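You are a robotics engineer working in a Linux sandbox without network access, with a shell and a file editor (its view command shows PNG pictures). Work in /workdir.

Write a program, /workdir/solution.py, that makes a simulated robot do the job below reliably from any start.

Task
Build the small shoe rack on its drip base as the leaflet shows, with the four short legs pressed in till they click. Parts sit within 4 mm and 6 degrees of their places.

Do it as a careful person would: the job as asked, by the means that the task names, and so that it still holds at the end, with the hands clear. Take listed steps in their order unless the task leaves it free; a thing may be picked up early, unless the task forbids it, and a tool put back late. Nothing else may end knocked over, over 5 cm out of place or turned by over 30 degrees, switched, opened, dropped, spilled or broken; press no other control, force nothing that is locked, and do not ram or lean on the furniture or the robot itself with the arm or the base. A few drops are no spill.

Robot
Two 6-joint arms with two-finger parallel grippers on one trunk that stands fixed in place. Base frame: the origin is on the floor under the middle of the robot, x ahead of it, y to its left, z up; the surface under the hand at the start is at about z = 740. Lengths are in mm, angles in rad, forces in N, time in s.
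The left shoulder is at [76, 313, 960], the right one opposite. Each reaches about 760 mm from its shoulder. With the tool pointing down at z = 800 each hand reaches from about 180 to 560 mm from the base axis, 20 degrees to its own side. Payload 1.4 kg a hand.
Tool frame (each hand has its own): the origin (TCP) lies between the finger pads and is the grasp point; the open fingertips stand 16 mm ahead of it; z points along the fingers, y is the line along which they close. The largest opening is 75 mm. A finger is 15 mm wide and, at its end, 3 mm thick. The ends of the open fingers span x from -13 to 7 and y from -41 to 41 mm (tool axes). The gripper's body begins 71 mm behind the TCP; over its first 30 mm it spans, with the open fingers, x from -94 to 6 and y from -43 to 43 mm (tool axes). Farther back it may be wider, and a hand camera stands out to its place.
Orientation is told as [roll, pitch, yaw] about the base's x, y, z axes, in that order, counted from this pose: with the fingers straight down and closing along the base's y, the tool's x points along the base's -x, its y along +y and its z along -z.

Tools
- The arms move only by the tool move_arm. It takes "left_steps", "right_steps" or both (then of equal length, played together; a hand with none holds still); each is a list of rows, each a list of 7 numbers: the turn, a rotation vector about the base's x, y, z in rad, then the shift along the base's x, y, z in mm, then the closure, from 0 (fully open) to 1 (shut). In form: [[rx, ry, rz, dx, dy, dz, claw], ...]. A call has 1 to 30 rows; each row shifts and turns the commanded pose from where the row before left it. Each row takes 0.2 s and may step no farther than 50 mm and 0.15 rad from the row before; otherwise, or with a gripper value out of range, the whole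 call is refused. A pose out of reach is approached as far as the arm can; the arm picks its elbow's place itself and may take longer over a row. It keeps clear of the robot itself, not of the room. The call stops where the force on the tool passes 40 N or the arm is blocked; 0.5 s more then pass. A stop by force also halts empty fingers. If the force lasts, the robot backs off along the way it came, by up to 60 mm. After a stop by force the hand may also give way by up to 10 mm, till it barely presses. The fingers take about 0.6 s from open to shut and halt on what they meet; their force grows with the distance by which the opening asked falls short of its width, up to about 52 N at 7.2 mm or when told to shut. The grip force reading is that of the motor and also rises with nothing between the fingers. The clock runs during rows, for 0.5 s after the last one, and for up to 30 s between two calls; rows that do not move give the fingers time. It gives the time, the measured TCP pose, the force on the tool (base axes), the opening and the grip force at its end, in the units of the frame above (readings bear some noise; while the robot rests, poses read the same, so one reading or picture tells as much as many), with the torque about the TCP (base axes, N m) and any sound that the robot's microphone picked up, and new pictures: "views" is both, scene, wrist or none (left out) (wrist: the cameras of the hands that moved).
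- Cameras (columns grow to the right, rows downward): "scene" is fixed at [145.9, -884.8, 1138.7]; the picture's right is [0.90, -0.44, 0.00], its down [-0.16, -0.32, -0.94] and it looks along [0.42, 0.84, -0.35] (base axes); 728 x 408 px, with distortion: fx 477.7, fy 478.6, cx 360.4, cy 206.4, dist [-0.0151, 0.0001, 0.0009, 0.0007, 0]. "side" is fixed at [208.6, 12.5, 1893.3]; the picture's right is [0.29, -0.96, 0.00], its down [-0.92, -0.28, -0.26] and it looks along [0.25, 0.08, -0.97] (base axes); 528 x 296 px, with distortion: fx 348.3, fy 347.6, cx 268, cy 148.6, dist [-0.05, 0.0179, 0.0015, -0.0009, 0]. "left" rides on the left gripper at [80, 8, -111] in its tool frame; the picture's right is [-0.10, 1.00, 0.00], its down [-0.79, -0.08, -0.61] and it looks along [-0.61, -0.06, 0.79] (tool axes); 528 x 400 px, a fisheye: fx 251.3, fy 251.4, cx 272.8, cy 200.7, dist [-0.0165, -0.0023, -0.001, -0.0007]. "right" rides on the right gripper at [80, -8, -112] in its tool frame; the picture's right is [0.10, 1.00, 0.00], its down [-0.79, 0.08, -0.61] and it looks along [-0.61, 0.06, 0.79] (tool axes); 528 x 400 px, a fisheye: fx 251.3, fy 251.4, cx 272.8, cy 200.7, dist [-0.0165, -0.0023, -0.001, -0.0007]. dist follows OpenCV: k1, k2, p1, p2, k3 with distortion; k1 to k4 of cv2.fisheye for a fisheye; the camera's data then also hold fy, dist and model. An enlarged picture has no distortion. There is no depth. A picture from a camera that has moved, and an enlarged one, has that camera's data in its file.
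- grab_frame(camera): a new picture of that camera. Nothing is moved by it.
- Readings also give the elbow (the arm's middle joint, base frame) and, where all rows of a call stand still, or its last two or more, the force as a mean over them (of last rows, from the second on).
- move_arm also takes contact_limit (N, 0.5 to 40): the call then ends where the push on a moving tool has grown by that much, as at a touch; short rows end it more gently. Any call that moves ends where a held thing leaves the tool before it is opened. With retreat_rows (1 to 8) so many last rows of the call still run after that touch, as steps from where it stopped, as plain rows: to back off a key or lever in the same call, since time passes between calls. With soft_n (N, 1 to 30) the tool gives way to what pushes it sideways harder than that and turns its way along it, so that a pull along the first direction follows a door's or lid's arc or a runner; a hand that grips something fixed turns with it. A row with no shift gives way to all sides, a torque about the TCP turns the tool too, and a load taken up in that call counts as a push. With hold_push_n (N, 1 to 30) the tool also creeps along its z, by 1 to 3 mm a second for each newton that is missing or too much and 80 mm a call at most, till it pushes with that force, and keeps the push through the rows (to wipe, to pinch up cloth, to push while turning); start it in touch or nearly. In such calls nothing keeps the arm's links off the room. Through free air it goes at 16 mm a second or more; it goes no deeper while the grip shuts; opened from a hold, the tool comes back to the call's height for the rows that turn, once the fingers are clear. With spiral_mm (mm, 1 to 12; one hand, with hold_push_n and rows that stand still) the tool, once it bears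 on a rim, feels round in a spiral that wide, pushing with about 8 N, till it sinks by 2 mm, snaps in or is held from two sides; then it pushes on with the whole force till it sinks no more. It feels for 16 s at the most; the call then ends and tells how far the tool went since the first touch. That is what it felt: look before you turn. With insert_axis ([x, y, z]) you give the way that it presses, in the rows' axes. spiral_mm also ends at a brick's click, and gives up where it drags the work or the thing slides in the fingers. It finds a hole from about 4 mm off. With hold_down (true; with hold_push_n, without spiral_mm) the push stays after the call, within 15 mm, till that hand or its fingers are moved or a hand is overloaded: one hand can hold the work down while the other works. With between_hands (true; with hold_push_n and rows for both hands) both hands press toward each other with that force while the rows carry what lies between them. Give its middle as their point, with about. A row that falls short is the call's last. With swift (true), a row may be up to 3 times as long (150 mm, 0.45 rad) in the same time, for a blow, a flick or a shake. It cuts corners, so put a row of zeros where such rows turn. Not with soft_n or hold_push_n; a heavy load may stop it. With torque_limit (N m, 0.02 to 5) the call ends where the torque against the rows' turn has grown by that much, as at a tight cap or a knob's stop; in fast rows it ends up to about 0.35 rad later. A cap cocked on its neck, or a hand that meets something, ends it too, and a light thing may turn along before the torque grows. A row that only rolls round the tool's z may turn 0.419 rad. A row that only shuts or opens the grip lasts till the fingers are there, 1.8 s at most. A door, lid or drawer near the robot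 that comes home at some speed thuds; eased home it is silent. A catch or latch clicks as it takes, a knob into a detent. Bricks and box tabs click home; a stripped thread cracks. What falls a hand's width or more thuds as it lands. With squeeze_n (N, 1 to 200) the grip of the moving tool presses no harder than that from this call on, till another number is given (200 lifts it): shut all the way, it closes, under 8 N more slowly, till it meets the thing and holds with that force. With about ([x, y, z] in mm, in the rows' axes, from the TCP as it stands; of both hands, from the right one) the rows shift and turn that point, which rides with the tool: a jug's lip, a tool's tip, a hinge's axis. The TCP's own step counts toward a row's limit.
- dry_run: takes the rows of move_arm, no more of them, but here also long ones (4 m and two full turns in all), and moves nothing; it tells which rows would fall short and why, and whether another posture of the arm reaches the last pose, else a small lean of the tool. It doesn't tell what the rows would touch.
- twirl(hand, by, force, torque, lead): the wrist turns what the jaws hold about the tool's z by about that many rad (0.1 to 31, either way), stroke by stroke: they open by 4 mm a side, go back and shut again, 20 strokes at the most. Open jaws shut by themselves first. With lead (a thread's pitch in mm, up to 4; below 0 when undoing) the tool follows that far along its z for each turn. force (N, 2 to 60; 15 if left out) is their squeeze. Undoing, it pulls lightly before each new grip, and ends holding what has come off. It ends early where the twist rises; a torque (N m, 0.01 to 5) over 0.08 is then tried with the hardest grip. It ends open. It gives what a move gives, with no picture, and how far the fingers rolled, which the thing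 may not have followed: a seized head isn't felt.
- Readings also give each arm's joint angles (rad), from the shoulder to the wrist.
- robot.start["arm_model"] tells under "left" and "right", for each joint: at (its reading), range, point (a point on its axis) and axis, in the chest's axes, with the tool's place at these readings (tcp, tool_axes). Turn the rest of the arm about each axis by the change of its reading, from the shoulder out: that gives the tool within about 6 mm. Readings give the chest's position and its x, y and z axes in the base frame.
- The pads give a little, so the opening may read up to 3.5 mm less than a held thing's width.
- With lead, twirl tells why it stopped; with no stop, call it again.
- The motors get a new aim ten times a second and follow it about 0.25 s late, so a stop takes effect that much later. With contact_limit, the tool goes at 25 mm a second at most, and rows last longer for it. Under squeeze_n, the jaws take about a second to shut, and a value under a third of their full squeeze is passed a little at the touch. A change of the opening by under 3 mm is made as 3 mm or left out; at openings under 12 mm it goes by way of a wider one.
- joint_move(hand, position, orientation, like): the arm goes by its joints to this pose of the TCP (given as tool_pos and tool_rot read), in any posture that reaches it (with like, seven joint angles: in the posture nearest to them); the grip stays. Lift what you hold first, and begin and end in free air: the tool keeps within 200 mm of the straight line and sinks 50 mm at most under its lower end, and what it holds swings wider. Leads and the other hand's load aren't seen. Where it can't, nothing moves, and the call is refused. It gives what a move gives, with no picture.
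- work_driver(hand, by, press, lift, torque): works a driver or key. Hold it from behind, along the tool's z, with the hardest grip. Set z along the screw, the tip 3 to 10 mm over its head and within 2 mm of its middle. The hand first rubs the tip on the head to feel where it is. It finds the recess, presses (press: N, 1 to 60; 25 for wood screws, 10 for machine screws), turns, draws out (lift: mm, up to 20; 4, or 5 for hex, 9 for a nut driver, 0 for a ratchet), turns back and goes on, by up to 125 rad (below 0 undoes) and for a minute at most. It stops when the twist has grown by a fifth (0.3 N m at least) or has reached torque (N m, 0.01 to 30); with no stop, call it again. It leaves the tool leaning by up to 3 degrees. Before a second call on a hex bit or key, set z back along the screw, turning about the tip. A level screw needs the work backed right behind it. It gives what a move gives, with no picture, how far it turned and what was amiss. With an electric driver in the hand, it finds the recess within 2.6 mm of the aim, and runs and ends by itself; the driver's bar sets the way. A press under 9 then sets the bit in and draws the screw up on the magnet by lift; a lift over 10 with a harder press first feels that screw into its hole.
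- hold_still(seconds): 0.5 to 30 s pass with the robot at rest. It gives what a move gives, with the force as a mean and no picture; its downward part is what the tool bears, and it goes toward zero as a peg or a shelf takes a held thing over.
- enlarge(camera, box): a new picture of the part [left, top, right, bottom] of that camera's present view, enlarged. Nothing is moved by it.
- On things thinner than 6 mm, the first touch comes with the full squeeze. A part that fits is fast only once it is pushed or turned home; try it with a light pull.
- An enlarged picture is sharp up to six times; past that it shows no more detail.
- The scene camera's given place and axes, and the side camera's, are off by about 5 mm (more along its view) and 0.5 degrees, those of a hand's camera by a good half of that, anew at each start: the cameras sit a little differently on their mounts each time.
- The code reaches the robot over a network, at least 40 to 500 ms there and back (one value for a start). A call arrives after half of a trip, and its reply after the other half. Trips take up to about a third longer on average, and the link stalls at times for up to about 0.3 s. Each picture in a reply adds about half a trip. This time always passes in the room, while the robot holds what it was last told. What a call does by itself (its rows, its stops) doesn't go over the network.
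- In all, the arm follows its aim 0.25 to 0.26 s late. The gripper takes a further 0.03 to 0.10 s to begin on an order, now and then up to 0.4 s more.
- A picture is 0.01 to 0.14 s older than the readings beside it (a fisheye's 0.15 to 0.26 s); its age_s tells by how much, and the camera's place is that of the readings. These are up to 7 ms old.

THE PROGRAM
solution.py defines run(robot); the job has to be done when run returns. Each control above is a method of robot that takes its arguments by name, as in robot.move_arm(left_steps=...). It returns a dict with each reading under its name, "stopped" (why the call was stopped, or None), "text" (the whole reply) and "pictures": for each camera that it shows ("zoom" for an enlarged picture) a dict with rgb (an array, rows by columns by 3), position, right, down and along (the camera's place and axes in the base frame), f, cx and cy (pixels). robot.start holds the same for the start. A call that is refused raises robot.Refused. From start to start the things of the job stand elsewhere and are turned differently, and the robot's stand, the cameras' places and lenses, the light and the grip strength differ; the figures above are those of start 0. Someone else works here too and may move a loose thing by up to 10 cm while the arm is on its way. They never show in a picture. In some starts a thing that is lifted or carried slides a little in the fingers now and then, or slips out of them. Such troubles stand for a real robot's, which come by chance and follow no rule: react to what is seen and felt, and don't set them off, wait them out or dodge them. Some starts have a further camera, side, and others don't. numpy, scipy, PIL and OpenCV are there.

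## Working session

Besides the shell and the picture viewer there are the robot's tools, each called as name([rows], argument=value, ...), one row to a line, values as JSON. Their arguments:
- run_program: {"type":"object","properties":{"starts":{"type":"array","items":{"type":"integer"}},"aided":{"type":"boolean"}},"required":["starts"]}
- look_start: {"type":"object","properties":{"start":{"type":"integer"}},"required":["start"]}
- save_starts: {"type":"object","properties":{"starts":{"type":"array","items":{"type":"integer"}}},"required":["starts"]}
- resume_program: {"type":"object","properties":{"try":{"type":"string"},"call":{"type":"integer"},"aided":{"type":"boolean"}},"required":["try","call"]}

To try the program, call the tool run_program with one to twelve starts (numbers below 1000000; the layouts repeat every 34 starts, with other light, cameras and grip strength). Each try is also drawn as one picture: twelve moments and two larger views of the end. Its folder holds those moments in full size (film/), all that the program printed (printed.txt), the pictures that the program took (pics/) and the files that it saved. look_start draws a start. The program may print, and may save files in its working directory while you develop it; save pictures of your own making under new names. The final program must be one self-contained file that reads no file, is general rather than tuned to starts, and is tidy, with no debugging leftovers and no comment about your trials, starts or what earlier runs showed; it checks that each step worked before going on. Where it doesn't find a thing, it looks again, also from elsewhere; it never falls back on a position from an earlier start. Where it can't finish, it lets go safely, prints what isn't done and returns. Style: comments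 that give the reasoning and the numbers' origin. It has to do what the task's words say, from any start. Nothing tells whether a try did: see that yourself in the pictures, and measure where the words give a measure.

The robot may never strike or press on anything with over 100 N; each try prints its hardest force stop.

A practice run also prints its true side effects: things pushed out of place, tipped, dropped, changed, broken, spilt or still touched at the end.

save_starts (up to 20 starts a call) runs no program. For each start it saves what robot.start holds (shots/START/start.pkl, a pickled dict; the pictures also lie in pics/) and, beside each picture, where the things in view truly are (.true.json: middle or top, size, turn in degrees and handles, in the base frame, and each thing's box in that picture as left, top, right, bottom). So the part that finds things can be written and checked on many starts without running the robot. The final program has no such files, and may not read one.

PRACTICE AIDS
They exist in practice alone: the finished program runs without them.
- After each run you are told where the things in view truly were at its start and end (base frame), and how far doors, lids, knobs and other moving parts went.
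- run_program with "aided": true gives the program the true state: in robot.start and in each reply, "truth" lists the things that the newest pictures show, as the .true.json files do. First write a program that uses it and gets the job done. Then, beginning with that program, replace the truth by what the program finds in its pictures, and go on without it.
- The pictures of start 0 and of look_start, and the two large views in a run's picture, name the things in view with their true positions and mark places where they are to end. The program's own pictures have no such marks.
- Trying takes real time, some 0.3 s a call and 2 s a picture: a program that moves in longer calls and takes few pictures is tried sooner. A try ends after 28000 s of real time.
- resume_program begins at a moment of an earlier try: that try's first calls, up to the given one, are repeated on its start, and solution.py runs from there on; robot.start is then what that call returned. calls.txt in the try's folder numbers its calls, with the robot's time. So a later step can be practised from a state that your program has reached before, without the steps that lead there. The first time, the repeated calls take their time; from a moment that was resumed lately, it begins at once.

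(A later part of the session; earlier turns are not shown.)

```bash
cd /workdir; cat src/c_vision.py
```

```text
# ------------------------------------------------------------------------------------------------
# Seeing: the shapes' edges are fitted to the pictures' edges.
# ------------------------------------------------------------------------------------------------
ODDS = 0.7  # what a sample with the wrong stuff beside it costs; one on an edge earns 1
TRUST = 0.3  # neighbouring samples err alike, so each counts as this much of a measurement good to 1 px


class Body:
    """A thing with a pose in its parent's axes (in the robot's, with no parent).

    Fits move `rel`, held toward `home` by the standard deviations in `sigma`.
    """

    def __init__(self, kind, shape=None, parent=None, rel=None, sigma=None):
        self.kind, self.shape, self.facing = kind, shape, 0.0  # how sure it is which way a bar faces
        self.put(parent, np.eye(4) if rel is None else rel, np.zeros(6) if sigma is None else sigma)

    def put(self, parent, rel, sigma):
        self.parent, self.rel, self.home, self.sigma = parent, rel.copy(), rel.copy(), sigma

    @property
    def pose(self):
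        return self.rel if self.parent is None else self.parent.pose @ self.rel

    def chain(self):
        return [self] + ([] if self.parent is None else self.parent.chain())

    def corners(self):
        return apply(self.pose, list(itertools.product(*zip(self.shape.low, self.shape.high))))


def hidden(eye, points, bodies):
    result = np.zeros(len(points), bool)
    for body in bodies:
        back = inv(body.pose)
        result[~result] = body.shape.hides(apply(back, eye), apply(back, points[~result]))
    return result


def ramp(x, zero, one):
    return np.clip((x - zero) / (one - zero), 0, 1)


def tones(image):
    """Brightness and coolness (blue over red) of each pixel, as logarithms: light and colour cast only add to them."""
    colour = np.log(image + 6)
    return colour.mean(2), colour[..., 2] - colour[..., 0]


def wood_tones(picture):
    """The tones of the table in a camera. It is 0.45 warmer than the gripper, which fills the picture's foot."""
    bright, cool = tones(cv2.blur(picture["rgb"].astype(np.float32), (3, 3)))
    black, neutral = (np.median(tone[345:398, 225:320]) for tone in (bright, cool))
    wood = bright[(cool < neutral - 0.35) & (bright > black)]
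    return np.median(wood) if len(wood) > 3000 else black + 0.8, neutral - 0.45


class View:
    """One picture, the body that stands for its camera, the bodies that may hide things from it, and the
    outline (a convex hull) of the part of the table on which all things are known."""
    NOISE = 1.2   # grey levels per pixel: weaker slopes are the camera's noise
    GRAIN = 3.0   # and on wood, so much more is its grain
    CLEAR = 4.0   # a slope of this size counts as half a sure edge

    def __init__(self, picture, eye, screens=list, known=None):
        self.lens, self.eye, self.screens, self.known = picture, eye, screens, known
        self.image = cv2.GaussianBlur(picture["rgb"].astype(np.float32), (0, 0), 0.7)
        self.bright, self.cool = (tone - np.float32(wood) for tone, wood in zip(tones(self.image), eye.wood))
        # +1 on wood, -1 on all else. Shade takes up to 0.6 from the wood's brightness; black parts lie 1.1 below.
        self.wood = np.minimum(2 * ramp(self.cool, 0.28, 0.12), 2 * ramp(self.bright, -1.0, -0.6)) - 1
        self.model, self.bend = picture.get("model"), np.r_[picture.get("dist", [])[::-1], 1]
        self.focal = np.array([picture["f"], picture.get("fy", picture["f"])])
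        self.middle = np.array([picture["cx"], picture["cy"]])
        self.size = np.array(self.image.shape[1::-1])
        self.maps = {}

    def pixels(self, c):
        """Pixel places of points given in the camera's axes."""
        if self.model == "fisheye":
            off = np.hypot(c[..., 0], c[..., 1]) + 1e-9
            angle = np.arctan2(off, c[..., 2])
            flat = c[..., :2] * (angle * np.polyval(self.bend, angle**2) / off)[..., None]
        else:
            flat = c[..., :2] / np.maximum(c[..., 2:], 1e-3)
        return flat * self.focal + self.middle

    def rays(self, pixels):
        flat = (pixels - self.middle) / self.focal
        if self.model != "fisheye":
            return unit(np.c_[flat, np.ones(len(flat))])
        angle = bent = norm(flat) + 1e-9
        for _ in range(5):
            angle = bent / np.polyval(self.bend, angle**2)
        return np.c_[flat * (np.sin(angle) / bent)[:, None], np.cos(angle)]

    def shows(self, c, pixels, border=3):
        inside = ((pixels > border) & (pixels < self.size - 1 - border)).all(-1) & (c[..., 2] > 10)
        if self.model == "fisheye":  # outside about 1.03 focal lengths the picture is black
            inside &= norm((pixels - self.middle) / self.focal) < 1.02
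        return inside

    def sees(self, points, but=()):
        """Which of these points the picture shows. The bodies in `but` count as clear."""
        eye = self.eye.pose
        c = apply(inv(eye), points)
        seen = self.shows(c, self.pixels(c))
        seen[seen] = ~hidden(eye[:3, 3], points[seen], [b for b in self.screens() if b not in but])
        return seen

    def table_points(self, pixels):
        """Where the pixels' rays meet the table top, or else points far out along them."""
        eye = self.eye.pose
        rays = self.rays(pixels) @ eye[:3, :3].T
        return eye[:3, 3] + rays * (eye[2, 3] - TABLE - 1) / np.maximum(-rays[:, 2:], 0.02)

    def expected(self, pixels):
        """+1 where the bare table should show, -1 where a thing that can't look like wood should, else 0."""
        points, screens = self.table_points(pixels), self.screens()
        plain = [b for b in screens if b.kind in ("base", "bar", "handle", "card")]
        sure = ~hidden(self.eye.pose[:3, 3], points, [b for b in screens if b not in plain])
        result = np.zeros(len(points))
        if self.known is not None:
            result[sure] = (np.c_[points[sure, :2], np.ones(sure.sum())] @ self.known.T).max(1) < 30
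        result[np.flatnonzero(sure)[hidden(self.eye.pose[:3, 3], points[sure], plain)]] = -1
        return result

    def edges_across(self, pixels, normals, sides, reach):
        """Offsets (px) and sureness of the clearest edges along each normal that have the expected stuff on
        their two sides, and for each whole offset how much the stuff there is at odds with that."""
        steps = np.arange(-reach - 3, reach + 4)[None, :, None]
        line = (pixels[:, None] + steps * normals[:, None]).astype(np.float32)
        along = (normals[:, ::-1] * [-1, 1])[:, None].astype(np.float32)
        colour = sum(cv2.remap(self.image, line + k * along, None, cv2.INTER_LINEAR, borderMode=cv2.BORDER_REPLICATE)
                     for k in (-2, -1, 0, 1, 2)) / 5
        wood = cv2.remap(self.wood, line, None, cv2.INTER_LINEAR)
        odds = np.maximum(np.maximum(-sides[:, :1] * wood[:, :-6], -sides[:, 1:] * wood[:, 6:]), 0)
        slope = norm(colour[:, 3:-1] - colour[:, 1:-3]) / 2
        a, b, c = slope[:, :-2], slope[:, 1:-1], slope[:, 2:]
        noise = self.NOISE + self.GRAIN * np.maximum(np.minimum(wood[:, :-6], wood[:, 6:]), 0)
        peak = np.where((b >= a) & (b > c), np.maximum(b - noise, 0), 0)
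        sure = peak / (peak + self.CLEAR) * (1 - 0.85 * odds)
        offset = np.arange(-reach, reach + 1) + 0.5 * (a - c) / np.minimum(a - 2 * b + c, -1e-6)
        best = np.argsort(-sure, 1)[:, :3 + reach // 5]
        sure = np.take_along_axis(sure, best, 1)
        return np.take_along_axis(offset, best, 1) * (sure > 0), sure, odds

    def edge_score(self, pixels, normals, sides, blur):
        """How much of an edge across these normals, with these sides, lies within about `blur` px of these places."""
        if blur not in self.maps:
            gx, gy = (cv2.Sobel(self.image, -1, *d, scale=1 / 8) for d in ((1, 0), (0, 1)))
            xx, xy, yy = (gx * gx).sum(2), (gx * gy).sum(2), (gy * gy).sum(2)
            noise = self.NOISE + self.GRAIN * np.maximum(cv2.erode(self.wood, np.ones((5, 5))), 0)
            way, slope = 0.5 * np.arctan2(2 * xy, xx - yy), np.maximum(np.sqrt(xx + yy) - noise, 0)
            sure = slope / (slope + 2 * self.CLEAR)
            disc = cv2.getStructuringElement(cv2.MORPH_ELLIPSE, (2 * (blur // 2) + 1,) * 2)
            self.maps[blur] = np.array([cv2.GaussianBlur(cv2.dilate(
                sure * np.maximum(np.cos(2 * (way - k * np.pi / 8)), 0) ** 4, disc), (0, 0), blur / 2)
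                for k in range(8)], np.float32)
        way = np.round(np.arctan2(normals[..., 1], normals[..., 0]) * 8 / np.pi).astype(int) % 8
        at, *beside = (np.clip(pixels + 0.5 + k * normals, 0, self.size - 1).astype(int) for k in (0, -4, 4))
        odds = np.maximum(*(-side * self.wood[p[..., 1], p[..., 0]] for side, p in zip(sides.T, beside)))
        return self.maps[blur][way, at[..., 1], at[..., 0]] - 0.4 * np.maximum(odds, 0)


class Samples:
    """The edge samples of some bodies that a view should show, with all hidden ones left out."""

    def __init__(self, view, bodies):
        self.view, self.bodies = view, bodies
        eye, parts = view.eye.pose, []
        for body in bodies:
            T = body.pose
            place = body.shape.outline(apply(inv(T), eye[:3, 3]))
            # Little shows of a part in the other hand, but that little is what the look is for.
            stress = 2 if body.chain()[-1].kind == "hand" and body.chain()[-1] is not view.eye.parent else 1
            parts.append(np.c_[apply(T, place), body.shape.edges[:, 3:6] @ T[:3, :3].T, place,
                               body.shape.edges[:, 7:] * [1, stress], np.full(len(place), len(parts))])
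        rows = np.concatenate(parts)
        rows = rows[view.sees(rows[:, :3])]
        c = apply(inv(eye), rows[:, :3])
        self.owner, self.pixels = rows[:, 11].astype(int), view.pixels(c)
        self.parts = [(bodies[k], rows[self.owner == k, 6:9]) for k in np.unique(self.owner)]
        along = (view.pixels(c + 0.05 * rows[:, 3:6] @ eye[:3, :3]) - self.pixels) / 0.05
        # Offsets are counted in steps across the edge: a pixel, or half a millimetre, to which the shapes hold.
        step = np.clip(0.5 * view.focal[0] / norm(c), 1, 2.5)[:, None]
        self.normals = unit(along)[:, ::-1] * [-1, 1] * step
        self.across = self.normals / step**2
        self.sides = view.expected((self.pixels[:, None] + [[-3], [3]] * self.normals[:, None]).reshape(-1, 2)).reshape(-1, 2)
        # Samples closer together than 5 px see the same piece of edge and share its weight. Amid many edges,
        # meeting one says less.
        crowd = np.minimum(3 * self.edges(self.pixels, 15)[1], 1).sum(1) if len(rows) else 1
        self.weight = rows[:, 10] * np.minimum(norm(along) * rows[:, 9] / 5, 1) / np.maximum(crowd / 2.5, 1)

    def edges(self, pixels, reach, keep=slice(None)):
        return self.view.edges_across(pixels[keep], self.normals[keep], self.sides[keep], reach)

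    def places(self):
        """The samples' places as the bodies are now: in the room, in the camera's axes and in the picture."""
        world = np.concatenate([apply(body.pose, part) for body, part in self.parts])
        c = apply(inv(self.view.eye.pose), world)
        return world, c, self.view.pixels(c)

    def motion(self, free):
        """Pixel places now, and their change with the twists of the free bodies (n x 2 x 6 each)."""
        world, c, pixels = self.places()
        by_shift = (self.view.pixels(c + 0.01 * self.view.eye.pose[:3, None, :3]) - pixels).transpose(1, 2, 0) / 0.01
        by_turn, blocks = np.cross(world[:, None], by_shift), []
        for body in free:
            T = body.pose
            rides = np.array([body in b.chain() for b in self.bodies], float)[self.owner]
            sign = (rides - (body in self.view.eye.chain()))[:, None, None]
            blocks.append(sign * body.sigma * np.concatenate(
                [by_shift @ T[:3, :3], by_turn @ T[:3, :3] + by_shift @ np.cross(T[:3, 3], T[:3, :3].T).T], 2))
        return pixels, np.concatenate(blocks, 2)


def strain(free):
    """How far the bodies lie from their homes, in standard deviations."""
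    return np.concatenate([untwist(inv(b.home) @ b.rel) / np.where(b.sigma > 0, b.sigma, np.inf) for b in free])


def nudge(free, step):
    for body, part in zip(free, step.reshape(-1, 6)):
        body.rel = body.rel @ twist(part * body.sigma)


def refine(sets, free, reach, widths):
    """Gauss-Newton steps that draw each sample to the edges near it, with a shrinking catch width (px).

    Returns the information matrix of the free twists, in units of their standard deviations.
    """
    found = []
    for s in sets:
        pixels = s.places()[2]
        found.append((pixels, *s.edges(pixels, reach)[:2]))
    for width in widths:
        H, g = np.eye(6 * len(free)), -strain(free)
        for s, (start, offset, sure) in zip(sets, found):
            pixels, J = s.motion(free)
            J = (J * s.across[:, :, None]).sum(1)
            miss = offset - ((pixels - start) * s.across).sum(1)[:, None]
            pull = sure * np.exp(-0.5 * (miss / width) ** 2)
            total = pull.sum(1) + 0.05
            weight = TRUST * s.weight * pull.max(1) / max(width, 1.0)
            H += J.T @ (J * weight[:, None])
            g += J.T @ (weight * (pull * miss).sum(1) / total)
        nudge(free, np.linalg.solve(H, g))
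    return H


def agreement(sets, within=1.0):
    """For each body: the weight of its samples that lie on an edge, and the weight of all of them."""
    result = {}
    for s in sets:
        offset, sure, odds = s.edges(s.places()[2], 2)
        hit = ((np.minimum(3 * sure, 1) * np.exp(-0.5 * (offset / within) ** 2)).max(1) - ODDS * odds[:, 2]) * s.weight
        both = np.stack([np.bincount(s.owner, part, len(s.bodies)) for part in (hit, s.weight)], 1)
        for k, body in enumerate(s.bodies):
            result[body] = result.get(body, 0) + both[k]
    return result


def tally(views, bodies):
    """The weight of all the bodies' samples that lie on an edge, and the weight of all of them."""
    return sum(agreement(samples(views, bodies)).values(), np.zeros(2))


def search(samples, free, tries=3, blur=3, limit=3.0):
    """Starting points for a fit: the best places on a grid over the three ways in which the free
    bodies, within `limit` standard deviations, move the samples the most."""
    pixels, J = samples.motion(free)
    keep = np.argsort(-samples.weight * np.random.default_rng(0).random(len(pixels)))[:350]
    pixels, J, normals, sides, weight = (part[keep] for part in (pixels, J, samples.normals, samples.sides, samples.weight))
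    across = (J * unit(normals)[:, :, None]).sum(1) * np.sqrt(weight / weight.sum())[:, None]
    size, ways = np.linalg.svd(across, full_matrices=False)[1:]
    counts = np.minimum(np.ceil(limit * size[:3] / (0.6 * blur)), [20, 16, 6]).astype(int)
    grid = np.array(list(itertools.product(*(np.linspace(-limit, limit, 2 * n + 1) * (n > 0) for n in counts))))
    grid = grid[norm(grid) <= limit * 1.1]
    moves = (J @ ways[:3].T).astype(np.float32)
    score = np.concatenate([
        samples.view.edge_score(pixels + np.einsum("nij,gj->gni", moves, part), normals, sides, blur) @ weight
        for part in np.array_split(grid, 1 + len(grid) // 1000)])
    score -= 0.015 * (grid**2).sum(1) * abs(score.max())
    starts = []
    for _ in range(min(tries, len(grid))):
        best = grid[score.argmax()]
        starts.append(best @ ways[:3])
        score[norm((grid - best) * size[:3]) < 1.5 * blur] = -np.inf
    return starts


def surprise(strains):
    """What it costs a fit to lie so far from the homes. Now and then a thing is far off, so it grows slowly."""
    return 10 * np.log1p((strains.reshape(strains.shape[:-1] + (-1, 6)) ** 2).sum(-1) / 6).sum(-1)


def scatter(sets, free, catch, keep_best, count=160):
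    """Parallel edges can hold a fit in a wrong place. This starts many fits at once, on a linear model,
    and gives the steps to the best few results. They start about `catch` px around the present place;
    with two cameras, most of them along the ways that one of the two can't tell."""
    rng, parts, reach = np.random.default_rng(0), [], 10 + 2 * catch
    for s in sets:
        pixels, J = s.motion(free)
        keep = np.argsort(-s.weight * rng.random(len(pixels)))[:300]
        parts.append(((J * s.across[:, :, None]).sum(1)[keep], *s.edges(pixels, reach, keep),
                      s.weight[keep] * s.weight.sum() / s.weight[keep].sum(), np.full(len(keep), s.view.eye is sets[0].view.eye)))
    J, offset, sure, odds, weight, first = (np.concatenate(part).astype(np.float32) for part in zip(*parts))
    offset, sure = (np.ascontiguousarray(part.T[:, None]) for part in (offset, sure))
    table = np.arange(-reach, reach + 0.1, 0.5, dtype=np.float32)[:, None]
    now, one, rows = strain(free), np.eye(6 * len(free)), np.arange(len(J))
    scale = J.T @ (J * weight[:, None]) / weight.sum()
    held = [0] + [J.T @ (J * (weight * part)[:, None]) / 100 for part in (first, 1 - first) if not first.all()]
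    steps = np.concatenate([rng.normal(size=(count // len(held), len(one)))
                            @ np.linalg.cholesky(np.linalg.inv(one / 1.8**2 + scale / catch**2 + H)).T for H in held])
    steps *= np.linspace(0, 1, len(steps))[rng.permutation(len(steps)), None] ** 0.3
    for width in (0.6 * catch, 0.4 * catch, 2.2, 1.6, 1.2, 1.0, 1.0, None):
        moves = (steps @ J.T).astype(np.float32)
        # What each sample earns, and where it is drawn to, is tabled by its move in half pixels.
        pull = np.minimum(3 * sure, 1) * np.exp(-0.5 * ((offset - table) / (width or 1.0)) ** 2)
        at = np.clip(2 * (moves + reach) + 0.5, 0, 4 * reach).astype(int)
        hold = weight * pull.max(0)[at, rows]
        if width:
            hold *= TRUST / width
            g = (hold * (((pull * offset).sum(0) / (pull.sum(0) + 1e-6))[at, rows] - moves)) @ J - now - steps
            steps = steps + np.linalg.solve(one + (J.T * hold[:, None]) @ J, g[..., None])[..., 0]
    score, best = hold.sum(1) - ODDS * odds[rows, at // 2] @ weight - surprise(now + steps), []
    while len(best) < keep_best and np.isfinite(score).any():
        best.append(steps[score.argmax()])
        score[(((steps - best[-1]) @ scale) * (steps - best[-1])).sum(1) < 1.0] = -np.inf
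    return best


def samples(views, bodies, free=None):
    """With `free`, only the samples that those bodies move in the picture."""
    sets = []
    for view in views:
        shown = [b for b in bodies if not free or any((f in b.chain()) != (f in view.eye.chain()) for f in free)]
        sets += [Samples(view, shown)] if shown else []
    return [s for s in sets if len(s.weight) > 5]


def merit(sets, free):
    return sum(hit for hit, _ in agreement(sets).values()) - surprise(strain(free))


def take_best(sets, free, steps, reach, widths):
    """Fits the free bodies from each of these starting steps, and leaves them at the best result."""
    begin, results = [b.rel for b in free], []
    for step in steps:
        nudge(free, step)
        refine(sets, free, reach, widths)
        results.append((merit(sets, free), [b.rel for b in free]))
        for body, rel in zip(free, begin):
            body.rel = rel
    for body, rel in zip(free, max(results, key=lambda r: r[0])[1]):
        body.rel = rel


def locate(views, bodies, free, tries=3, blur=3, rounds=1, catch=5):
    """Moves the free bodies so that the edges of `bodies` fit the views. Returns the information matrix."""
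    seen, stay = samples(views, bodies, free), [np.zeros(6 * len(free))]
    if seen and tries:
        starts = [start for s in seen if s.weight.sum() > 0.1 * max(s.weight.sum() for s in seen)
                  for start in search(s, free, tries, blur)]
        take_best(seen, free, stay + [-strain(free)] + starts + scatter(seen, free, 3 * blur, 2), 2 * blur + 1,
                  (blur, 0.8 * blur, 0.6 * blur, 0.4 * blur, 1.0))
        seen = samples(views, bodies, free)
    for _ in range(rounds if seen else 0):
        take_best(seen, free, stay + scatter(seen, free, catch, 3), 4, (1.5, 1.2, 1.0))
    return refine(seen, free, 3, (1.2, 1.0, 0.8, 0.8))


# ------------------------------------------------------------------------------------------------
# Finding: a thing that stands anywhere on the table is first sought by its colour.
# ------------------------------------------------------------------------------------------------
STUFF = {"base": 0, "bar": 1, "handle": 1, "rod": 2, "card": 3}  # blue, black, steel, white; upright steel mirrors wood
CELL = 4.0  # mm between the places that are tried


def stuff_map(view, stuff, but=()):
    """Whether each pixel looks like that stuff (+1) or not (-1); 0 where a known thing shows.

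    Light and colour cast vary, so colours are taken as log ratios to the table's wood, the warmest stuff
    there. On that scale paper is 0.4 brighter, the base 0.35 darker and black parts 1.1; grey is 0.4 to 0.5
    cooler and the base 0.6.
    """
    (width, height), bright, cool = view.size, view.bright, view.cool
    floor = view.table_points(np.mgrid[1:height:3, 1:width:3][::-1].reshape(2, -1).T)
    free = view.sees(floor, but) & (floor[:, 2] < TABLE + 2)
    table = np.c_[bright[1::3, 1::3].ravel(), cool[1::3, 1::3].ravel()][free & (norm(floor[:, :2] - [560, 0]) < 480)]
    if len(table) < 100:
        return np.zeros((height, width), np.float32)
    wood = np.median(table[table[:, 1] < np.median(table[:, 1])], 0)
    black, grey = np.clip((wood[0] - bright - 0.4) / 0.4, 0, 1), np.clip((cool - wood[1] - 0.12) / 0.25, 0, 1)
    dim, light = np.clip((wood[0] - bright + 0.2) / 0.2, 0, 1), np.clip((bright - wood[0]) / 0.3, -1, 1)
    like = (grey * (1 - black / 2) * dim, black, grey * (1 - black), (1 + grey * light) / 2)[stuff]
    free = cv2.resize(free.reshape(len(range(1, height, 3)), -1).astype(np.float32), (width, height))
    return ((2 * like - 1) * free).astype(np.float32)


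def marks(bodies):
    """Points inside the bodies and just beside them, on a few levels: x, y, z, weight."""
    if bodies[0].kind == "card":  # the white around its dark picture, and that picture
        white = [[0, y, z] for y in range(-66, 67, 12) for z in (-40, 58)]
        white += [[0, y, z] for y in (-90, -76, 76, 90) for z in (-26, 8, 26)]
        dark = [[0, y, z] for y in range(-56, 57, 16) for z in (-26, 8, 26)]
        return np.concatenate([np.c_[apply(bodies[0].pose, part), np.full(len(part), sign / len(part) / 2)]
                               for part, sign in ((white, 1), (dark, -1))])
    rng, rows = np.random.default_rng(0), []
    corners = np.concatenate([body.corners() for body in bodies])
    points = rng.uniform(corners.min(0) - [18, 18, 0], corners.max(0) + [18, 18, 0], (12000, 3))

    def gaps():
        return np.min([b.shape.distance(apply(inv(b.pose), points)) for b in bodies], 0)

    points[:, 2] = rng.choice(np.percentile(points[gaps() < -2, 2], [20, 50, 80]), len(points))
    gap = gaps()
    for part, sign in ((points[gap < -2], 1), (points[(gap > 8) & (gap < 18)], -1)):
        chosen, apart = [], np.full(len(part), np.inf)
        for _ in range(40 + 10 * len(bodies)):  # evenly spread, so that the ends get their share
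            chosen.append(part[apart.argmax()])
            apart = np.minimum(apart, norm(part - chosen[-1]))
        rows.append(np.c_[chosen, np.full(len(chosen), sign / len(chosen) / 2)])
    return np.concatenate(rows)


def scan(view, family, region, count):
    """The best shifts (within the region: least and most x, y) and turns for a thing that stands at the
    origin, with what stands in it. Returns (score, pose) pairs; a score of 1 means that every mark fits."""
    coloured = [b for b in family if b.kind in STUFF]
    if not coloured:
        return []
    points, votes = marks(coloured), stuff_map(view, STUFF[coloured[0].kind], family)
    size = norm(points[:, :2]).max()
    pad, (n, m) = int(size / CELL) + 2, (np.ptp(region, axis=0) / CELL).astype(int)
    x, y = np.mgrid[-pad:n + pad, -pad:m + pad] * CELL + np.reshape(region[0], (2, 1, 1))
    planes, peaks = {}, []
    for z in set(points[:, 2]):
        c = apply(inv(view.eye.pose), np.stack([x, y, 0 * x + z], -1))
        planes[z] = cv2.remap(votes, view.pixels(c).astype(np.float32), None, cv2.INTER_LINEAR)
    for yaw in np.linspace(0, 2 * np.pi, 2 * int(np.pi * size / (1.6 * CELL)), endpoint=False):
        score = np.zeros((n, m), np.float32)
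        for (i, j), p in zip(np.round(points[:, :3] @ rot_z(yaw)[:2].T / CELL).astype(int) + pad, points):
            cv2.scaleAdd(planes[p[2]][i:i + n, j:j + m], p[3], score, score)
        for i, j in np.argwhere((score > 0.3) & (score == cv2.dilate(score, np.ones((9, 9))))):
            peaks.append((score[i, j], x[i + pad, j + pad], y[i + pad, j + pad], yaw))
    peaks, best = np.array(sorted(peaks, reverse=True)).reshape(-1, 4), []
    while len(peaks) and len(best) < count:
        score, px, py, yaw = peaks[0]
        best.append((score, pose(rot_z(yaw), [px, py, 0])))
        turned = abs(wrap(peaks[:, 3] - yaw, 2 * np.pi if family[0].kind in ("holder", "leaflet") else np.pi))
        peaks = peaks[(norm(peaks[:, 1:3] - [px, py]) > 26) | (turned > 25 * DEG)]
    return best
```

```bash
cd /workdir; cat src/d_arm.py src/e_plan.py
```

```text
# ------------------------------------------------------------------------------------------------
# Moving: the readings are off by some mm and degrees, and the joints are soft and have friction.
# ------------------------------------------------------------------------------------------------
class Trouble(Exception):
    """A step didn't go as it was meant to."""


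class Calibration:
    """Learns from each look where the tool truly is for given joint readings (a Gaussian process).

    The error is the sum of offsets in the joints, in the room's axes and in the tool's axes, of a
    part that changes smoothly with the posture, and of a small one that holds only near here and now.
    """
    JOINTS = np.array([0.7, 0.7, 0.7, 2, 2, 2]) * DEG
    ROOM, TOOL = spread(4, 4, 4, 2, 2, 2), spread(2, 2, 2, 1, 1, 1)
    SMOOTH, LOCAL = spread(1.5, 1.5, 1.5, 0.4, 0.4, 0.4), spread(0.8, 0.8, 0.8, 0.2, 0.2, 0.2)
    KEEP = 60  # looks

    def __init__(self, side):
        self.side, self.looks = side, []
        self.solve()

    def features(self, frames):
        R = frames[-1][..., :3, :3]
        tool = np.block([[R, 0 * R], [0 * R, R]])
        room = np.broadcast_to(np.diag(self.ROOM), tool.shape)
        return np.concatenate([jacobian(frames) * self.JOINTS, room, tool * self.TOOL], -1)

    def likeness(self, q, age):
        """Covariance of the smooth and the local part between these postures and the looks'."""
        apart, ages = cdist(q, self.q, "sqeuclidean"), np.arange(len(self.q))[::-1]
        return (np.exp(-apart / 1.0)[..., None] * self.SMOOTH**2
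                + np.exp(-apart / 0.1 - abs(np.reshape(age, (-1, 1)) - ages) / 4)[..., None] * self.LOCAL**2)

    def covariance(self, q, age):
        blocks = np.einsum("abi,ij->aibj", self.likeness(q, age), np.eye(6)).reshape(6 * len(q), 6 * len(self.q))
        return blocks + self.features(arm_frames(q, self.side)).reshape(-1, 18) @ self.F.T

    def solve(self):
        n = len(self.looks)
        self.q = np.array([look[0] for look in self.looks]).reshape(n, 6)
        self.F = self.features(arm_frames(self.q, self.side)).reshape(-1, 18)
        K = self.covariance(self.q, np.arange(n)[::-1])
        for k, look in enumerate(self.looks):
            K[6 * k:6 * k + 6, 6 * k:6 * k + 6] += look[2]
        self.inverse = np.linalg.inv(K)
        self.weights = self.inverse @ np.ravel([look[1] for look in self.looks])

    def add(self, q, true, covariance):
        """A look: the tool's true pose, and its covariance as a twist in the tool's axes. The first looks
        start from far off and have few things to go by, so they count for less."""
        axes, more = np.kron(np.eye(2), true[:3, :3]), 1 + 15 / (1 + len(self.looks)) ** 2
        noise = axes @ covariance @ axes.T + np.diag((more * spread(0.2, 0.2, 0.2, 0.06, 0.06, 0.06)) ** 2)
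        self.looks = self.looks[1 - self.KEEP:] + [(q, way(forward(q, self.side), true), noise)]
        self.solve()

    def sway(self):
        """How the looks' errors would change if all things were shifted (x, y) or turned over the table."""
        A = np.zeros((len(self.q), 6, 3))
        A[:, 0, 0] = A[:, 1, 1] = A[:, 5, 2] = 1
        A[:, :3, 2] = np.cross(EZ, forward(self.q, self.side)[:, :3, 3])
        return A.reshape(-1, 3)

    def follow_room(self, change):
        errors = (self.sway() @ change).reshape(-1, 6)
        self.looks = [(q, error + more, noise) for (q, error, noise), more in zip(self.looks, errors)]
        self.solve()

    def error(self, q, frames):
        near = (self.likeness(q.reshape(-1, 6), 0) * self.weights.reshape(-1, 6)).sum(1)
        return self.features(frames) @ (self.F.T @ self.weights) + near.reshape(q.shape)

    def true(self, q):
        frames = arm_frames(q, self.side)
        return moved(frames[-1], self.error(q, frames))

    def joints(self, T, rounds=4):
        """The readings at which the tool truly has these poses."""
        q = inverse(T, self.side)
        for _ in range(rounds):
            q = inverse(moved(T, -self.error(q, arm_frames(q, self.side))), self.side)
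        return q

    def doubt(self, q):
        """Standard deviations of the tool's true pose, as a twist in its own axes."""
        frames = arm_frames(q, self.side)
        F, k = self.features(frames), self.covariance(q[None], 0)
        C = F @ F.T + np.diag(self.SMOOTH**2 + self.LOCAL**2) - k @ self.inverse @ k.T
        axes = np.kron(np.eye(2), frames[-1][:3, :3])
        return np.sqrt(np.diag(axes.T @ C @ axes))


class Arm:
    """One arm with its hand and camera. Poses given to it and taken from it are true ones."""
    # From hysteresis loops and from presses on the table: the part of a command that friction swallows,
    # the gears' slack that the readings don't show (both rad), and the joints' stiffness (N mm per rad).
    FRICTION = np.array([4, 13, 8.5, 7, 7.5, 7]) / 1000
    SLACK = np.array([2.8, 0, 0, 0, 1.8, 1]) / 1000
    STIFFNESS = np.array([80, 80, 80, 40, 10, 10]) * 1000.0
    # Swings of the command, in units of FRICTION, that die away and leave each joint amid its play.
    SHAKE = np.outer([1.7, 1.7, -1.45, -1.45, 1.2, 1.2, -1, -1, 0.8, 0.8, -0.6, -0.6, 0], [1, 1, -1, 1, 1, 1])

    def __init__(self, robot, side):
        self.robot, self.side, self.calibration = robot, side, Calibration(side)
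        self.hand = Body("hand")
        self.eye = Body("eye", None, self.hand, MOUNT[side], spread(1.6, 1.6, 3.5, 0.3, 0.3, 0.3))
        self.eye.wood = wood_tones(robot.start["pictures"][side])
        self.grip = Body("grip", None, self.hand)  # how the held part has shifted between the pads
        self.held, self.opening, self.clicked, self.lag = None, 75.0, False, np.zeros(6)
        self.view = View(robot.start["pictures"][side], self.eye)
        self.take_in(robot.start)
        locate([self.view], [self.hand], [self.eye])  # the fingers in the picture tell how the camera sits
        self.eye.put(self.hand, self.eye.rel, np.zeros(6))
        self.command, self.bias, self.play = forward(self.q, side), np.zeros(6), np.zeros(6)

    def take_in(self, reply):
        self.reply, self.q = reply, inverse(read_pose(reply, self.side), self.side) - self.lag
        self.width, self.has_looked = reply[self.side + "_grip_width"], False
        self.hand.shape = HandShape(self.width)
        self.reckon()

    def reckon(self):
        self.hand.put(None, self.calibration.true(self.q), 1.5 * self.calibration.doubt(self.q))

    @property
    def pose(self):
        return self.hand.rel

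    def balls(self, q, opening=None, loaded=True):
        """The hand, what it holds and the arm's links as balls, for a stack of joint angles."""
        tool = hand_balls(self.width if opening is None else opening)
        if loaded and self.held is not None and self.held.kind != "base":
            part = self.held.shape.balls
            tool = np.r_[tool, np.c_[apply(self.grip.rel @ self.held.rel, part[:, :3]), part[:, 3]]]
        frames, true = arm_frames(q, self.side), self.calibration.true(q)
        return np.concatenate([placed(true, tool), placed(true @ np.linalg.solve(frames[-1], frames[3]), WRIST_BALLS),
                               placed(frames[2], FOREARM_BALLS), placed(frames[1], UPPER_ARM_BALLS)], 1)

    def send(self, angles):
        """Plays these commanded joint angles, one a row; rows that would be too long are split."""
        rows = []
        for T in forward(np.array(angles), self.side):
            step = way(self.command, T)
            n = int(max(norm(step[:3]) / 49, norm(step[3:]) / 0.145)) + 1
            rows += [[*(step[3:] / n).tolist(), *(step[:3] / n).tolist(), 1 - self.opening / 75.5]] * n
            self.command = T
        while rows:
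            rows, now = rows[30:], rows[:30]
            self.take_in(self.robot.move_arm(**{self.side + "_steps": now}))
            self.clicked |= "snap" in self.reply["text"]
            if self.reply["stopped"]:
                self.command, self.bias, self.play = forward(self.q, self.side), np.zeros(6), np.zeros(6)
                raise Trouble(f"the {self.side} arm was stopped: {self.reply['stopped']}")

    def lead(self, q, force):
        """The command's lead over q that makes the tool push with this force."""
        return jacobian(arm_frames(q, self.side))[:3].T @ np.array(force, float) / self.STIFFNESS

    def follow(self, path, force=(0, 0, 0), learn=0.6, rest=1):
        """Goes through these joint angles. Each joint's command leads by its friction, in the way that
        it moves; what is still missing at the end goes into the bias, by the share `learn`."""
        angles, before = [], self.q
        for q in path:
            self.play = np.clip(self.play + (q - before) / 0.0015, -1, 1)
            angles.append(q + self.bias + self.play * (self.FRICTION + self.SLACK) + self.lead(q, force))
            before = q
        self.lag = self.play * self.SLACK
        self.send(angles + angles[-1:] * rest)
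        if learn and norm(way(forward(path[-1], self.side), forward(self.q, self.side))[:3]) > 25:
            self.relax()
            raise Trouble(f"the {self.side} arm fell short")
        self.bias += learn * abs(self.play) * np.clip(path[-1] - self.q, -0.03, 0.03)

    def line(self, T, step=8.0, **how):
        """Moves the tool straight to T, by `step` mm a row."""
        v = way(self.pose, T)
        n = int(max(norm(v[:3]), 200 * norm(v[3:])) / step) + 1
        shares = np.arange(1, n + 1)[:, None] / n
        self.follow(self.calibration.joints(moved(np.tile(self.pose, (n, 1, 1)), shares * v)), **how)

    def enter(self, T):
        """Moves straight to T between things, in two halves. Held back by one, it leaves the way it came."""
        start, bias = self.pose, self.bias.copy()
        for goal in (moved(start, way(start, T) / 2), T):
            self.line(goal, step=5)
            if norm(way(self.pose, goal)[:3]) > 10:  # in free air it ends within 5 mm
                self.bias = bias
                self.line(start, learn=0)
                raise Trouble(f"something is in the {self.side} hand's way")

    def shake(self, T, force=(0, 0, 0), learn=1.0, size=1.0):
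        q = self.calibration.joints(T)
        self.play, self.lag = np.zeros(6), np.zeros(6)
        self.send(q + self.bias + self.lead(q, force) + size * self.SHAKE * (self.FRICTION + self.SLACK))
        self.bias += learn * np.clip(q - self.q, -0.03, 0.03)

    def miss(self, T, points):
        """How far (level, upright) these points of the tool's axes are from where T would have them."""
        off = apply(T, points) - apply(self.pose, points)
        return norm(off[:, :2]).max(), abs(off[:, 2]).max()

    def settle(self, T, points=((0, 0, 0),), within=0.8, tries=3):
        """Comes to rest at T in free air."""
        for _ in range(tries):
            level, upright = self.miss(T, points)
            if level < within and upright < 3 * within:
                break
            self.shake(T)

    def set_opening(self, opening):
        if opening != self.opening:
            self.opening = opening
            self.send([inverse(self.command, self.side)] * 4)

    def relax(self):
        """Takes away the push by commanding the place where the arm is."""
        self.play = np.zeros(6)
        start = inverse(self.command, self.side)
        self.send(np.linspace(start, self.q + self.bias, 4)[1:])


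def placed(poses, balls):
    """Balls given in a thing's axes, in the robot's axes for each of a stack of its poses."""
    middles = balls[:, :3] @ poses[:, :3, :3].transpose(0, 2, 1) + poses[:, None, :3, 3]
    return np.concatenate([middles, np.broadcast_to(balls[:, 3:], middles.shape[:2] + (1,))], 2)

# ------------------------------------------------------------------------------------------------
# Planning: which hand takes which part by which grip, and by which way it gets there.
# ------------------------------------------------------------------------------------------------
FAR = 30.0      # mm: gaps wider than this aren't told apart
MARGIN = 7.0    # mm between each open finger and the part


def clearance(balls, bodies, others=()):
    """For each set of balls in a stack, the least gap to the table, the bodies and other balls."""
    points, radii = balls[..., :3], balls[..., 3]
    gaps = np.minimum(points[..., 2] - TABLE - radii, FAR)
    low, high = (points - radii[..., None]).min(1), (points + radii[..., None]).max(1)
    for body in bodies:
        T, shape = body.pose, body.shape
        middle, half = apply(T, (shape.low + shape.high) / 2), abs(T[:3, :3]) @ (shape.high - shape.low) / 2
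        rows = np.flatnonzero(((low < middle + half + FAR) & (high > middle - half - FAR)).all(1))
        local = apply(inv(T), points[rows])
        i, j = np.nonzero(norm(np.maximum(np.maximum(shape.low - local, local - shape.high), 0)) - radii[rows] < FAR)
        for k in range(0, len(i), 20000):
            a, b = i[k:k + 20000], j[k:k + 20000]
            gaps[rows[a], b] = np.minimum(gaps[rows[a], b], shape.distance(local[a, b]) - radii[rows[a], b])
    if len(others):
        reach = others[:, 3:] + FAR
        for k in np.flatnonzero(((low < (others[:, :3] + reach).max(0)) & (high > (others[:, :3] - reach).min(0))).all(1)):
            gaps[k] = np.minimum(gaps[k], (cdist(points[k], others[:, :3]) - others[:, 3]).min(1) - radii[k])
    return gaps.min(1)


def side_gap(poses, balls, bodies):
    """For a thing of balls at each of these poses, its least gap to the bodies as seen from above."""
    balls = placed(poses, balls)
    balls[..., 2] = TABLE + 500
    return clearance(balls, [Body("", block_shape(([*b.shape.low[:2], 0], [*b.shape.high[:2], 1000])), None, b.pose) for b in bodies])


def stand_gap(q):
    """The hand's gap to the room that the robot keeps it out of: its stand and the arm's foot.

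    The sizes are those at which dry_run reports the robot's body; they hold to about 8 mm.
    """
    hand = np.array([[87, 0, -120, 10], [-3, -12, 8, 9], [-3, 12, 8, 9], [-44, 0, -166, 25]]
                    + [[x, y, -76, 21] for x in (-78, -10) for y in (-30, 30)], float)
    x, y, z, radius = np.moveaxis(placed(forward(q, "left"), hand), 2, 0)
    foot = arm_foot("left")
    blocks = np.array([[x - 175, z - 861], [np.hypot(x - foot[0], y - foot[1]) - 65, z - 1040]])
    gaps = np.hypot(*np.maximum(blocks, 0).swapaxes(0, 1)) + np.minimum(blocks.max(1), 0)
    return (gaps.min(0) - radius).min(1)


def posture_cost(q):
    """Grows as joints near their ends and the hand nears the stand: no room is left there to correct."""
    room = np.minimum(q - JOINT_LOW, JOINT_HIGH - q)
    good, cost = room.min(-1) > 0, np.full(q.shape[:-1], np.inf)
    q, room = q[good], room[good]
    cost[good] = (((0.12 / (room + 0.05)) ** 2 + 400 * np.maximum(0.04 - room, 0)).sum(1)
                  + 0.3 * q[:, 4] ** 2 + 0.05 * q[:, 5] ** 2 + gap_cost(stand_gap(q) / 2.5))
    return cost


def gap_cost(gap):
    """A gap of 3 mm is about what the hand may be off by after a look."""
    return np.where(gap > 0, (4 / np.maximum(gap - 1, 2)) ** 2 + 8 * np.maximum(3 - gap, 0), np.inf)


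def make_grips(kind):
    """The tool's poses in a part's axes, and how little each is liked.

    The fingers close across the part and lean along it. A lean of 20 to 40 degrees lays the longest
    line of the part on the pads, and lets the camera see the part's end.
    """
    grips = []
    for lean in range(-60, 81, 10):
        liking = ((lean - 30) / 45) ** 2
        if kind in ("leg", "post"):
            length, depths = (LEG, (9, 18)) if kind == "leg" else (POST, (20, 36))
            grips += [(pose(aim(0, lean * DEG), [0, 0, length - s]), liking + 0.5 * (s < 12)) for s in depths]
        elif kind == "rod" and -20 <= lean <= 60:
            grips += [(pose(aim(90 * DEG, lean * DEG), [0, y, 0]) @ shift(0, 0, -3), liking + (y / 40) ** 2)
                      for y in (-45, -20, 0)]
        elif kind == "bar" and -30 <= lean <= 60:
            grips += [(pose(aim(k * 90 * DEG, lean * DEG), [0, k * y, 27]), liking + (y / 40) ** 2)
                      for y in (-40, -20, 0, 20) for k in (-1, 1)]
        elif kind == "handle" and -20 <= lean <= 60:
            grips += [(pose(rot_y(side * DEG) @ aim(90 * DEG, lean * DEG), [0, y, HOOP_TOP]),
                       liking + (y / 45) ** 2 + (side / 60) ** 2) for y in (-35, 0, 35) for side in range(-60, 61, 15)]
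        elif kind == "base" and 0 <= lean <= 50:  # a boss, by the fingertips, which stay above the rim
            grips += [(pose(aim(yaw * DEG, lean * DEG), [x, y, 26]) @ shift(0, 0, -9), liking)
                      for x in (-SOCKET_X, SOCKET_X) for y in (-SOCKET_Y, SOCKET_Y) for yaw in range(0, 360, 20)]
    return np.array([g for g, _ in grips]), np.array([liking for _, liking in grips])


def make_twins(kind):
    """The changes of a part's axes that leave it looking the same."""
    spins = np.arange(24) * 15 * DEG
    if kind in ("leg", "post"):
        flip = pose(rot_x(np.pi), [0, 0, LEG if kind == "leg" else POST])
        return np.array([end @ pose(rot_z(a)) for end in (np.eye(4), flip) for a in spins])
    if kind == "rod":
        return np.array([pose(rot_z(end) @ rot_y(a)) for end in (0, np.pi) for a in spins])
    return np.array([pose(rot_z(end)) for end in ((0,) if kind == "bar" else (0, np.pi))])


GRIPS = {kind: make_grips(kind) for kind in WIDTH}
TWINS = {kind: make_twins(kind) for kind in WIDTH}
LIFT = {"bar": 36, "leg": 34, "post": 34, "rod": 26, "handle": 34}  # out of a socket, and 12 mm more


def reach_table(arm, kind, place, grips, bodies=None):
    """For each grip, the cost of holding a part at `place` and of lifting it from there, and the twin of
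    `place` that gives it. Without bodies, only the joints count."""
    tools = (place @ TWINS[kind])[:, None] @ grips
    cost = np.full(tools.shape[:2], np.inf)
    q = inverse(tools, arm.side)
    near = (tools[..., 2, 2] < 0.3) & (np.minimum(q - JOINT_LOW, JOINT_HIGH - q)[..., [0, 1, 3, 4, 5]].min(-1) > -0.25)
    if near.any():
        cost[near] = sum(posture_cost(arm.calibration.joints(raised(tools[near], z), 2)) for z in (0, LIFT[kind])) / 2
    good = np.isfinite(cost)
    if bodies is not None and good.any():
        balls = arm.balls(arm.calibration.joints(tools[good], 3), WIDTH[kind] + 2 * MARGIN, loaded=False)
        cost[good] += gap_cost(np.minimum(clearance(balls, bodies), clearance(balls + [0, 0, 20, 0], bodies)))
    return cost.min(0), place @ TWINS[kind][cost.argmin(0)]


def crowding(kind):
    """For each grip, a cost for taking up the half of the part that the other hand needs in a handover."""
    balls = placed(GRIPS[kind][0], hand_balls(WIDTH[kind]))
    along = balls[..., 1] if kind in ("handle", "rod", "bar") else SHAPES[kind].high[2] / 2 - balls[..., 2]
    return np.maximum((along + balls[..., 3]).max(1) + 6, 0) / 10


def meeting_poses(side):
    """Tool poses in the free room before the chest, where both hands reach with ease."""
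    return np.array([pose(aim(-SIDE[side] * yaw * DEG, tilt * DEG) @ rot_z(roll * DEG), [x, y, z])
                     for x, y, z in ((330, 0, 960), (420, 0, 960), (330, 0, 1060), (420, 0, 1060))
                     for yaw in range(0, 91, 15) for tilt in range(15, 106, 15) for roll in range(-105, 106, 15)])


def plan_handover(giver, taker, kind, grip, wanted, bodies):
    """The giver holds a part by `grip`; `wanted` is what each grip would cost the taker afterward.
    Returns the cost, the giver's pose, and the part's twin and the grip for the taker."""
    grips, opening = GRIPS[kind][0], WIDTH[kind] + 2 * MARGIN
    choice = [k for k in np.argsort(wanted + crowding(kind))[:24] if np.isfinite(wanted[k])]
    pairs = np.array(list(itertools.product(range(len(TWINS[kind])), choice)), int).reshape(-1, 2)
    relative = inv(grip) @ TWINS[kind][pairs[:, 0]] @ grips[pairs[:, 1]]
    balls = np.r_[hand_balls(WIDTH[kind]), hand_balls(opening)[:52]]
    cost = wanted[pairs[:, 1]]
    for width in (WIDTH[kind], opening):  # lifted by 2 m, the table doesn't count
        gap = clearance(placed(raised(relative, 2000), hand_balls(width)), [], balls + [0, 0, 2000, 0])
        cost = cost + gap_cost(gap - 3) / 2
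    best = [k for k in np.argsort(cost)[:150] if np.isfinite(cost[k])]
    meetings = meeting_poses(giver.side)
    own = posture_cost(giver.calibration.joints(meetings, 2))
    meetings, own = meetings[own < 1.5], own[own < 1.5]
    total = own[:, None] + cost[best] + posture_cost(inverse(meetings[:, None] @ relative[best], taker.side))
    results = []
    for i, j in zip(*np.unravel_index(np.argsort(total, None)[:60], total.shape)):
        tools = meetings[i] @ relative[best[j]] @ np.array([np.eye(4), shift(0, 0, -45)])
        mine, theirs = giver.calibration.joints(meetings[i:i + 1]), taker.calibration.joints(tools)
        fixed, moving = giver.balls(mine, opening, loaded=False), taker.balls(theirs, opening)
        room = min(clearance(fixed, bodies).min(), clearance(moving, bodies).min(),
                   clearance(moving[:, -2 - LINKS:], [], fixed[0]).min(), clearance(fixed[:, -2 - LINKS:], [], moving[0]).min())
        if room > 20:
            twin, k = pairs[best[j]]
            results.append((own[i] + cost[best[j]] + posture_cost(theirs).mean(), meetings[i], TWINS[kind][twin], grips[k]))
            if len(results) > 5:
                break
    return min(results, key=lambda r: r[0], default=(np.inf,))


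def plan_route(arm, goal, bodies, other, opening=None):
    """Corners (joint angles) of a free way from where the arm is to `goal`: the shortest through some
    poses above and behind both ends, checked leg by leg. None if there is none."""
    start, rng = arm.q, np.random.default_rng(0)
    ends = arm.calibration.true(np.array([start, goal]))
    poses = [moved(T, np.r_[up * EZ - back * unit((T[:3, 3] - arm_foot(arm.side)) * [1, 1, 0]), 0, 0, 0])
             for T in ends for up, back in ((25, 0), (60, 0), (110, 0), (25, 40), (70, 70), (150, 50), (200, 120))]
    poses += [T @ shift(0, 0, -back) for T in ends for back in (40, 100)]
    nodes = arm.calibration.joints(np.array(poses))
    share = rng.random((40, 1))
    between = start + share * (goal - start) + rng.normal([0, -0.3, -0.1, 0, 0, 0], [0.2, 0.25, 0.3, 0.4, 0.2, 0.3], (40, 6))
    nodes = np.r_[[start, goal], np.clip(np.r_[nodes, between], JOINT_LOW + 0.03, JOINT_HIGH - 0.03)]
    fixed = other.balls(other.q[None])[0]

    def gaps(q):
        balls = arm.balls(q, opening)
        load = balls[:, len(hand_balls(0)):-LINKS]  # the robot's body doesn't reach past x = 150
        return np.minimum(np.minimum(clearance(balls, bodies, fixed), stand_gap(q) - 6),
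                          (load[..., 0] - load[..., 3]).min(1, initial=np.inf) - 150)

    levers = np.array([500, 500, 400, 250, 200, 130])  # mm that the hand moves for one rad of each joint
    tight = gaps(nodes[:2])
    for wanted in (20, 11, 4):
        lengths, checked = cdist(nodes * levers, nodes * levers) + 40, set()
        for _ in range(150):
            before = dijkstra(lengths, indices=0, return_predecessors=True)[1]
            if before[1] < 0:
                break
            route = [1]
            while route[0]:
                route.insert(0, before[route[0]])
            for a, b in zip(route, route[1:]):
                if (a, b) not in checked:
                    q = np.linspace(nodes[a], nodes[b], 2 + int(lengths[a, b] / 14))
                    needed = np.minimum((tight - 1.5 + wanted / 130 * cdist(q * levers, nodes[:2] * levers)).min(1), wanted)
                    if (gaps(q) < needed).any():
                        lengths[a, b] = lengths[b, a] = 0
                        break
                    checked.add((a, b))
            else:
                return nodes[route]
    return None


def eased(arm, corners):
    """Rows along the corners that start and end each leg gently, so that no corner is cut."""
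    path = []
    for a, b in zip(corners, corners[1:]):
        balls = arm.balls(np.linspace(a, b, 6))[..., :3]
        length, done = max(norm(np.diff(balls, axis=0)).max(1).sum(), 1e-3), 0.0
        while done < length:
            done += min(7 + 0.7 * done, 5 + 0.45 * (length - done), 45)
            path.append(a + (b - a) * min(done / length, 1))
    return path
```

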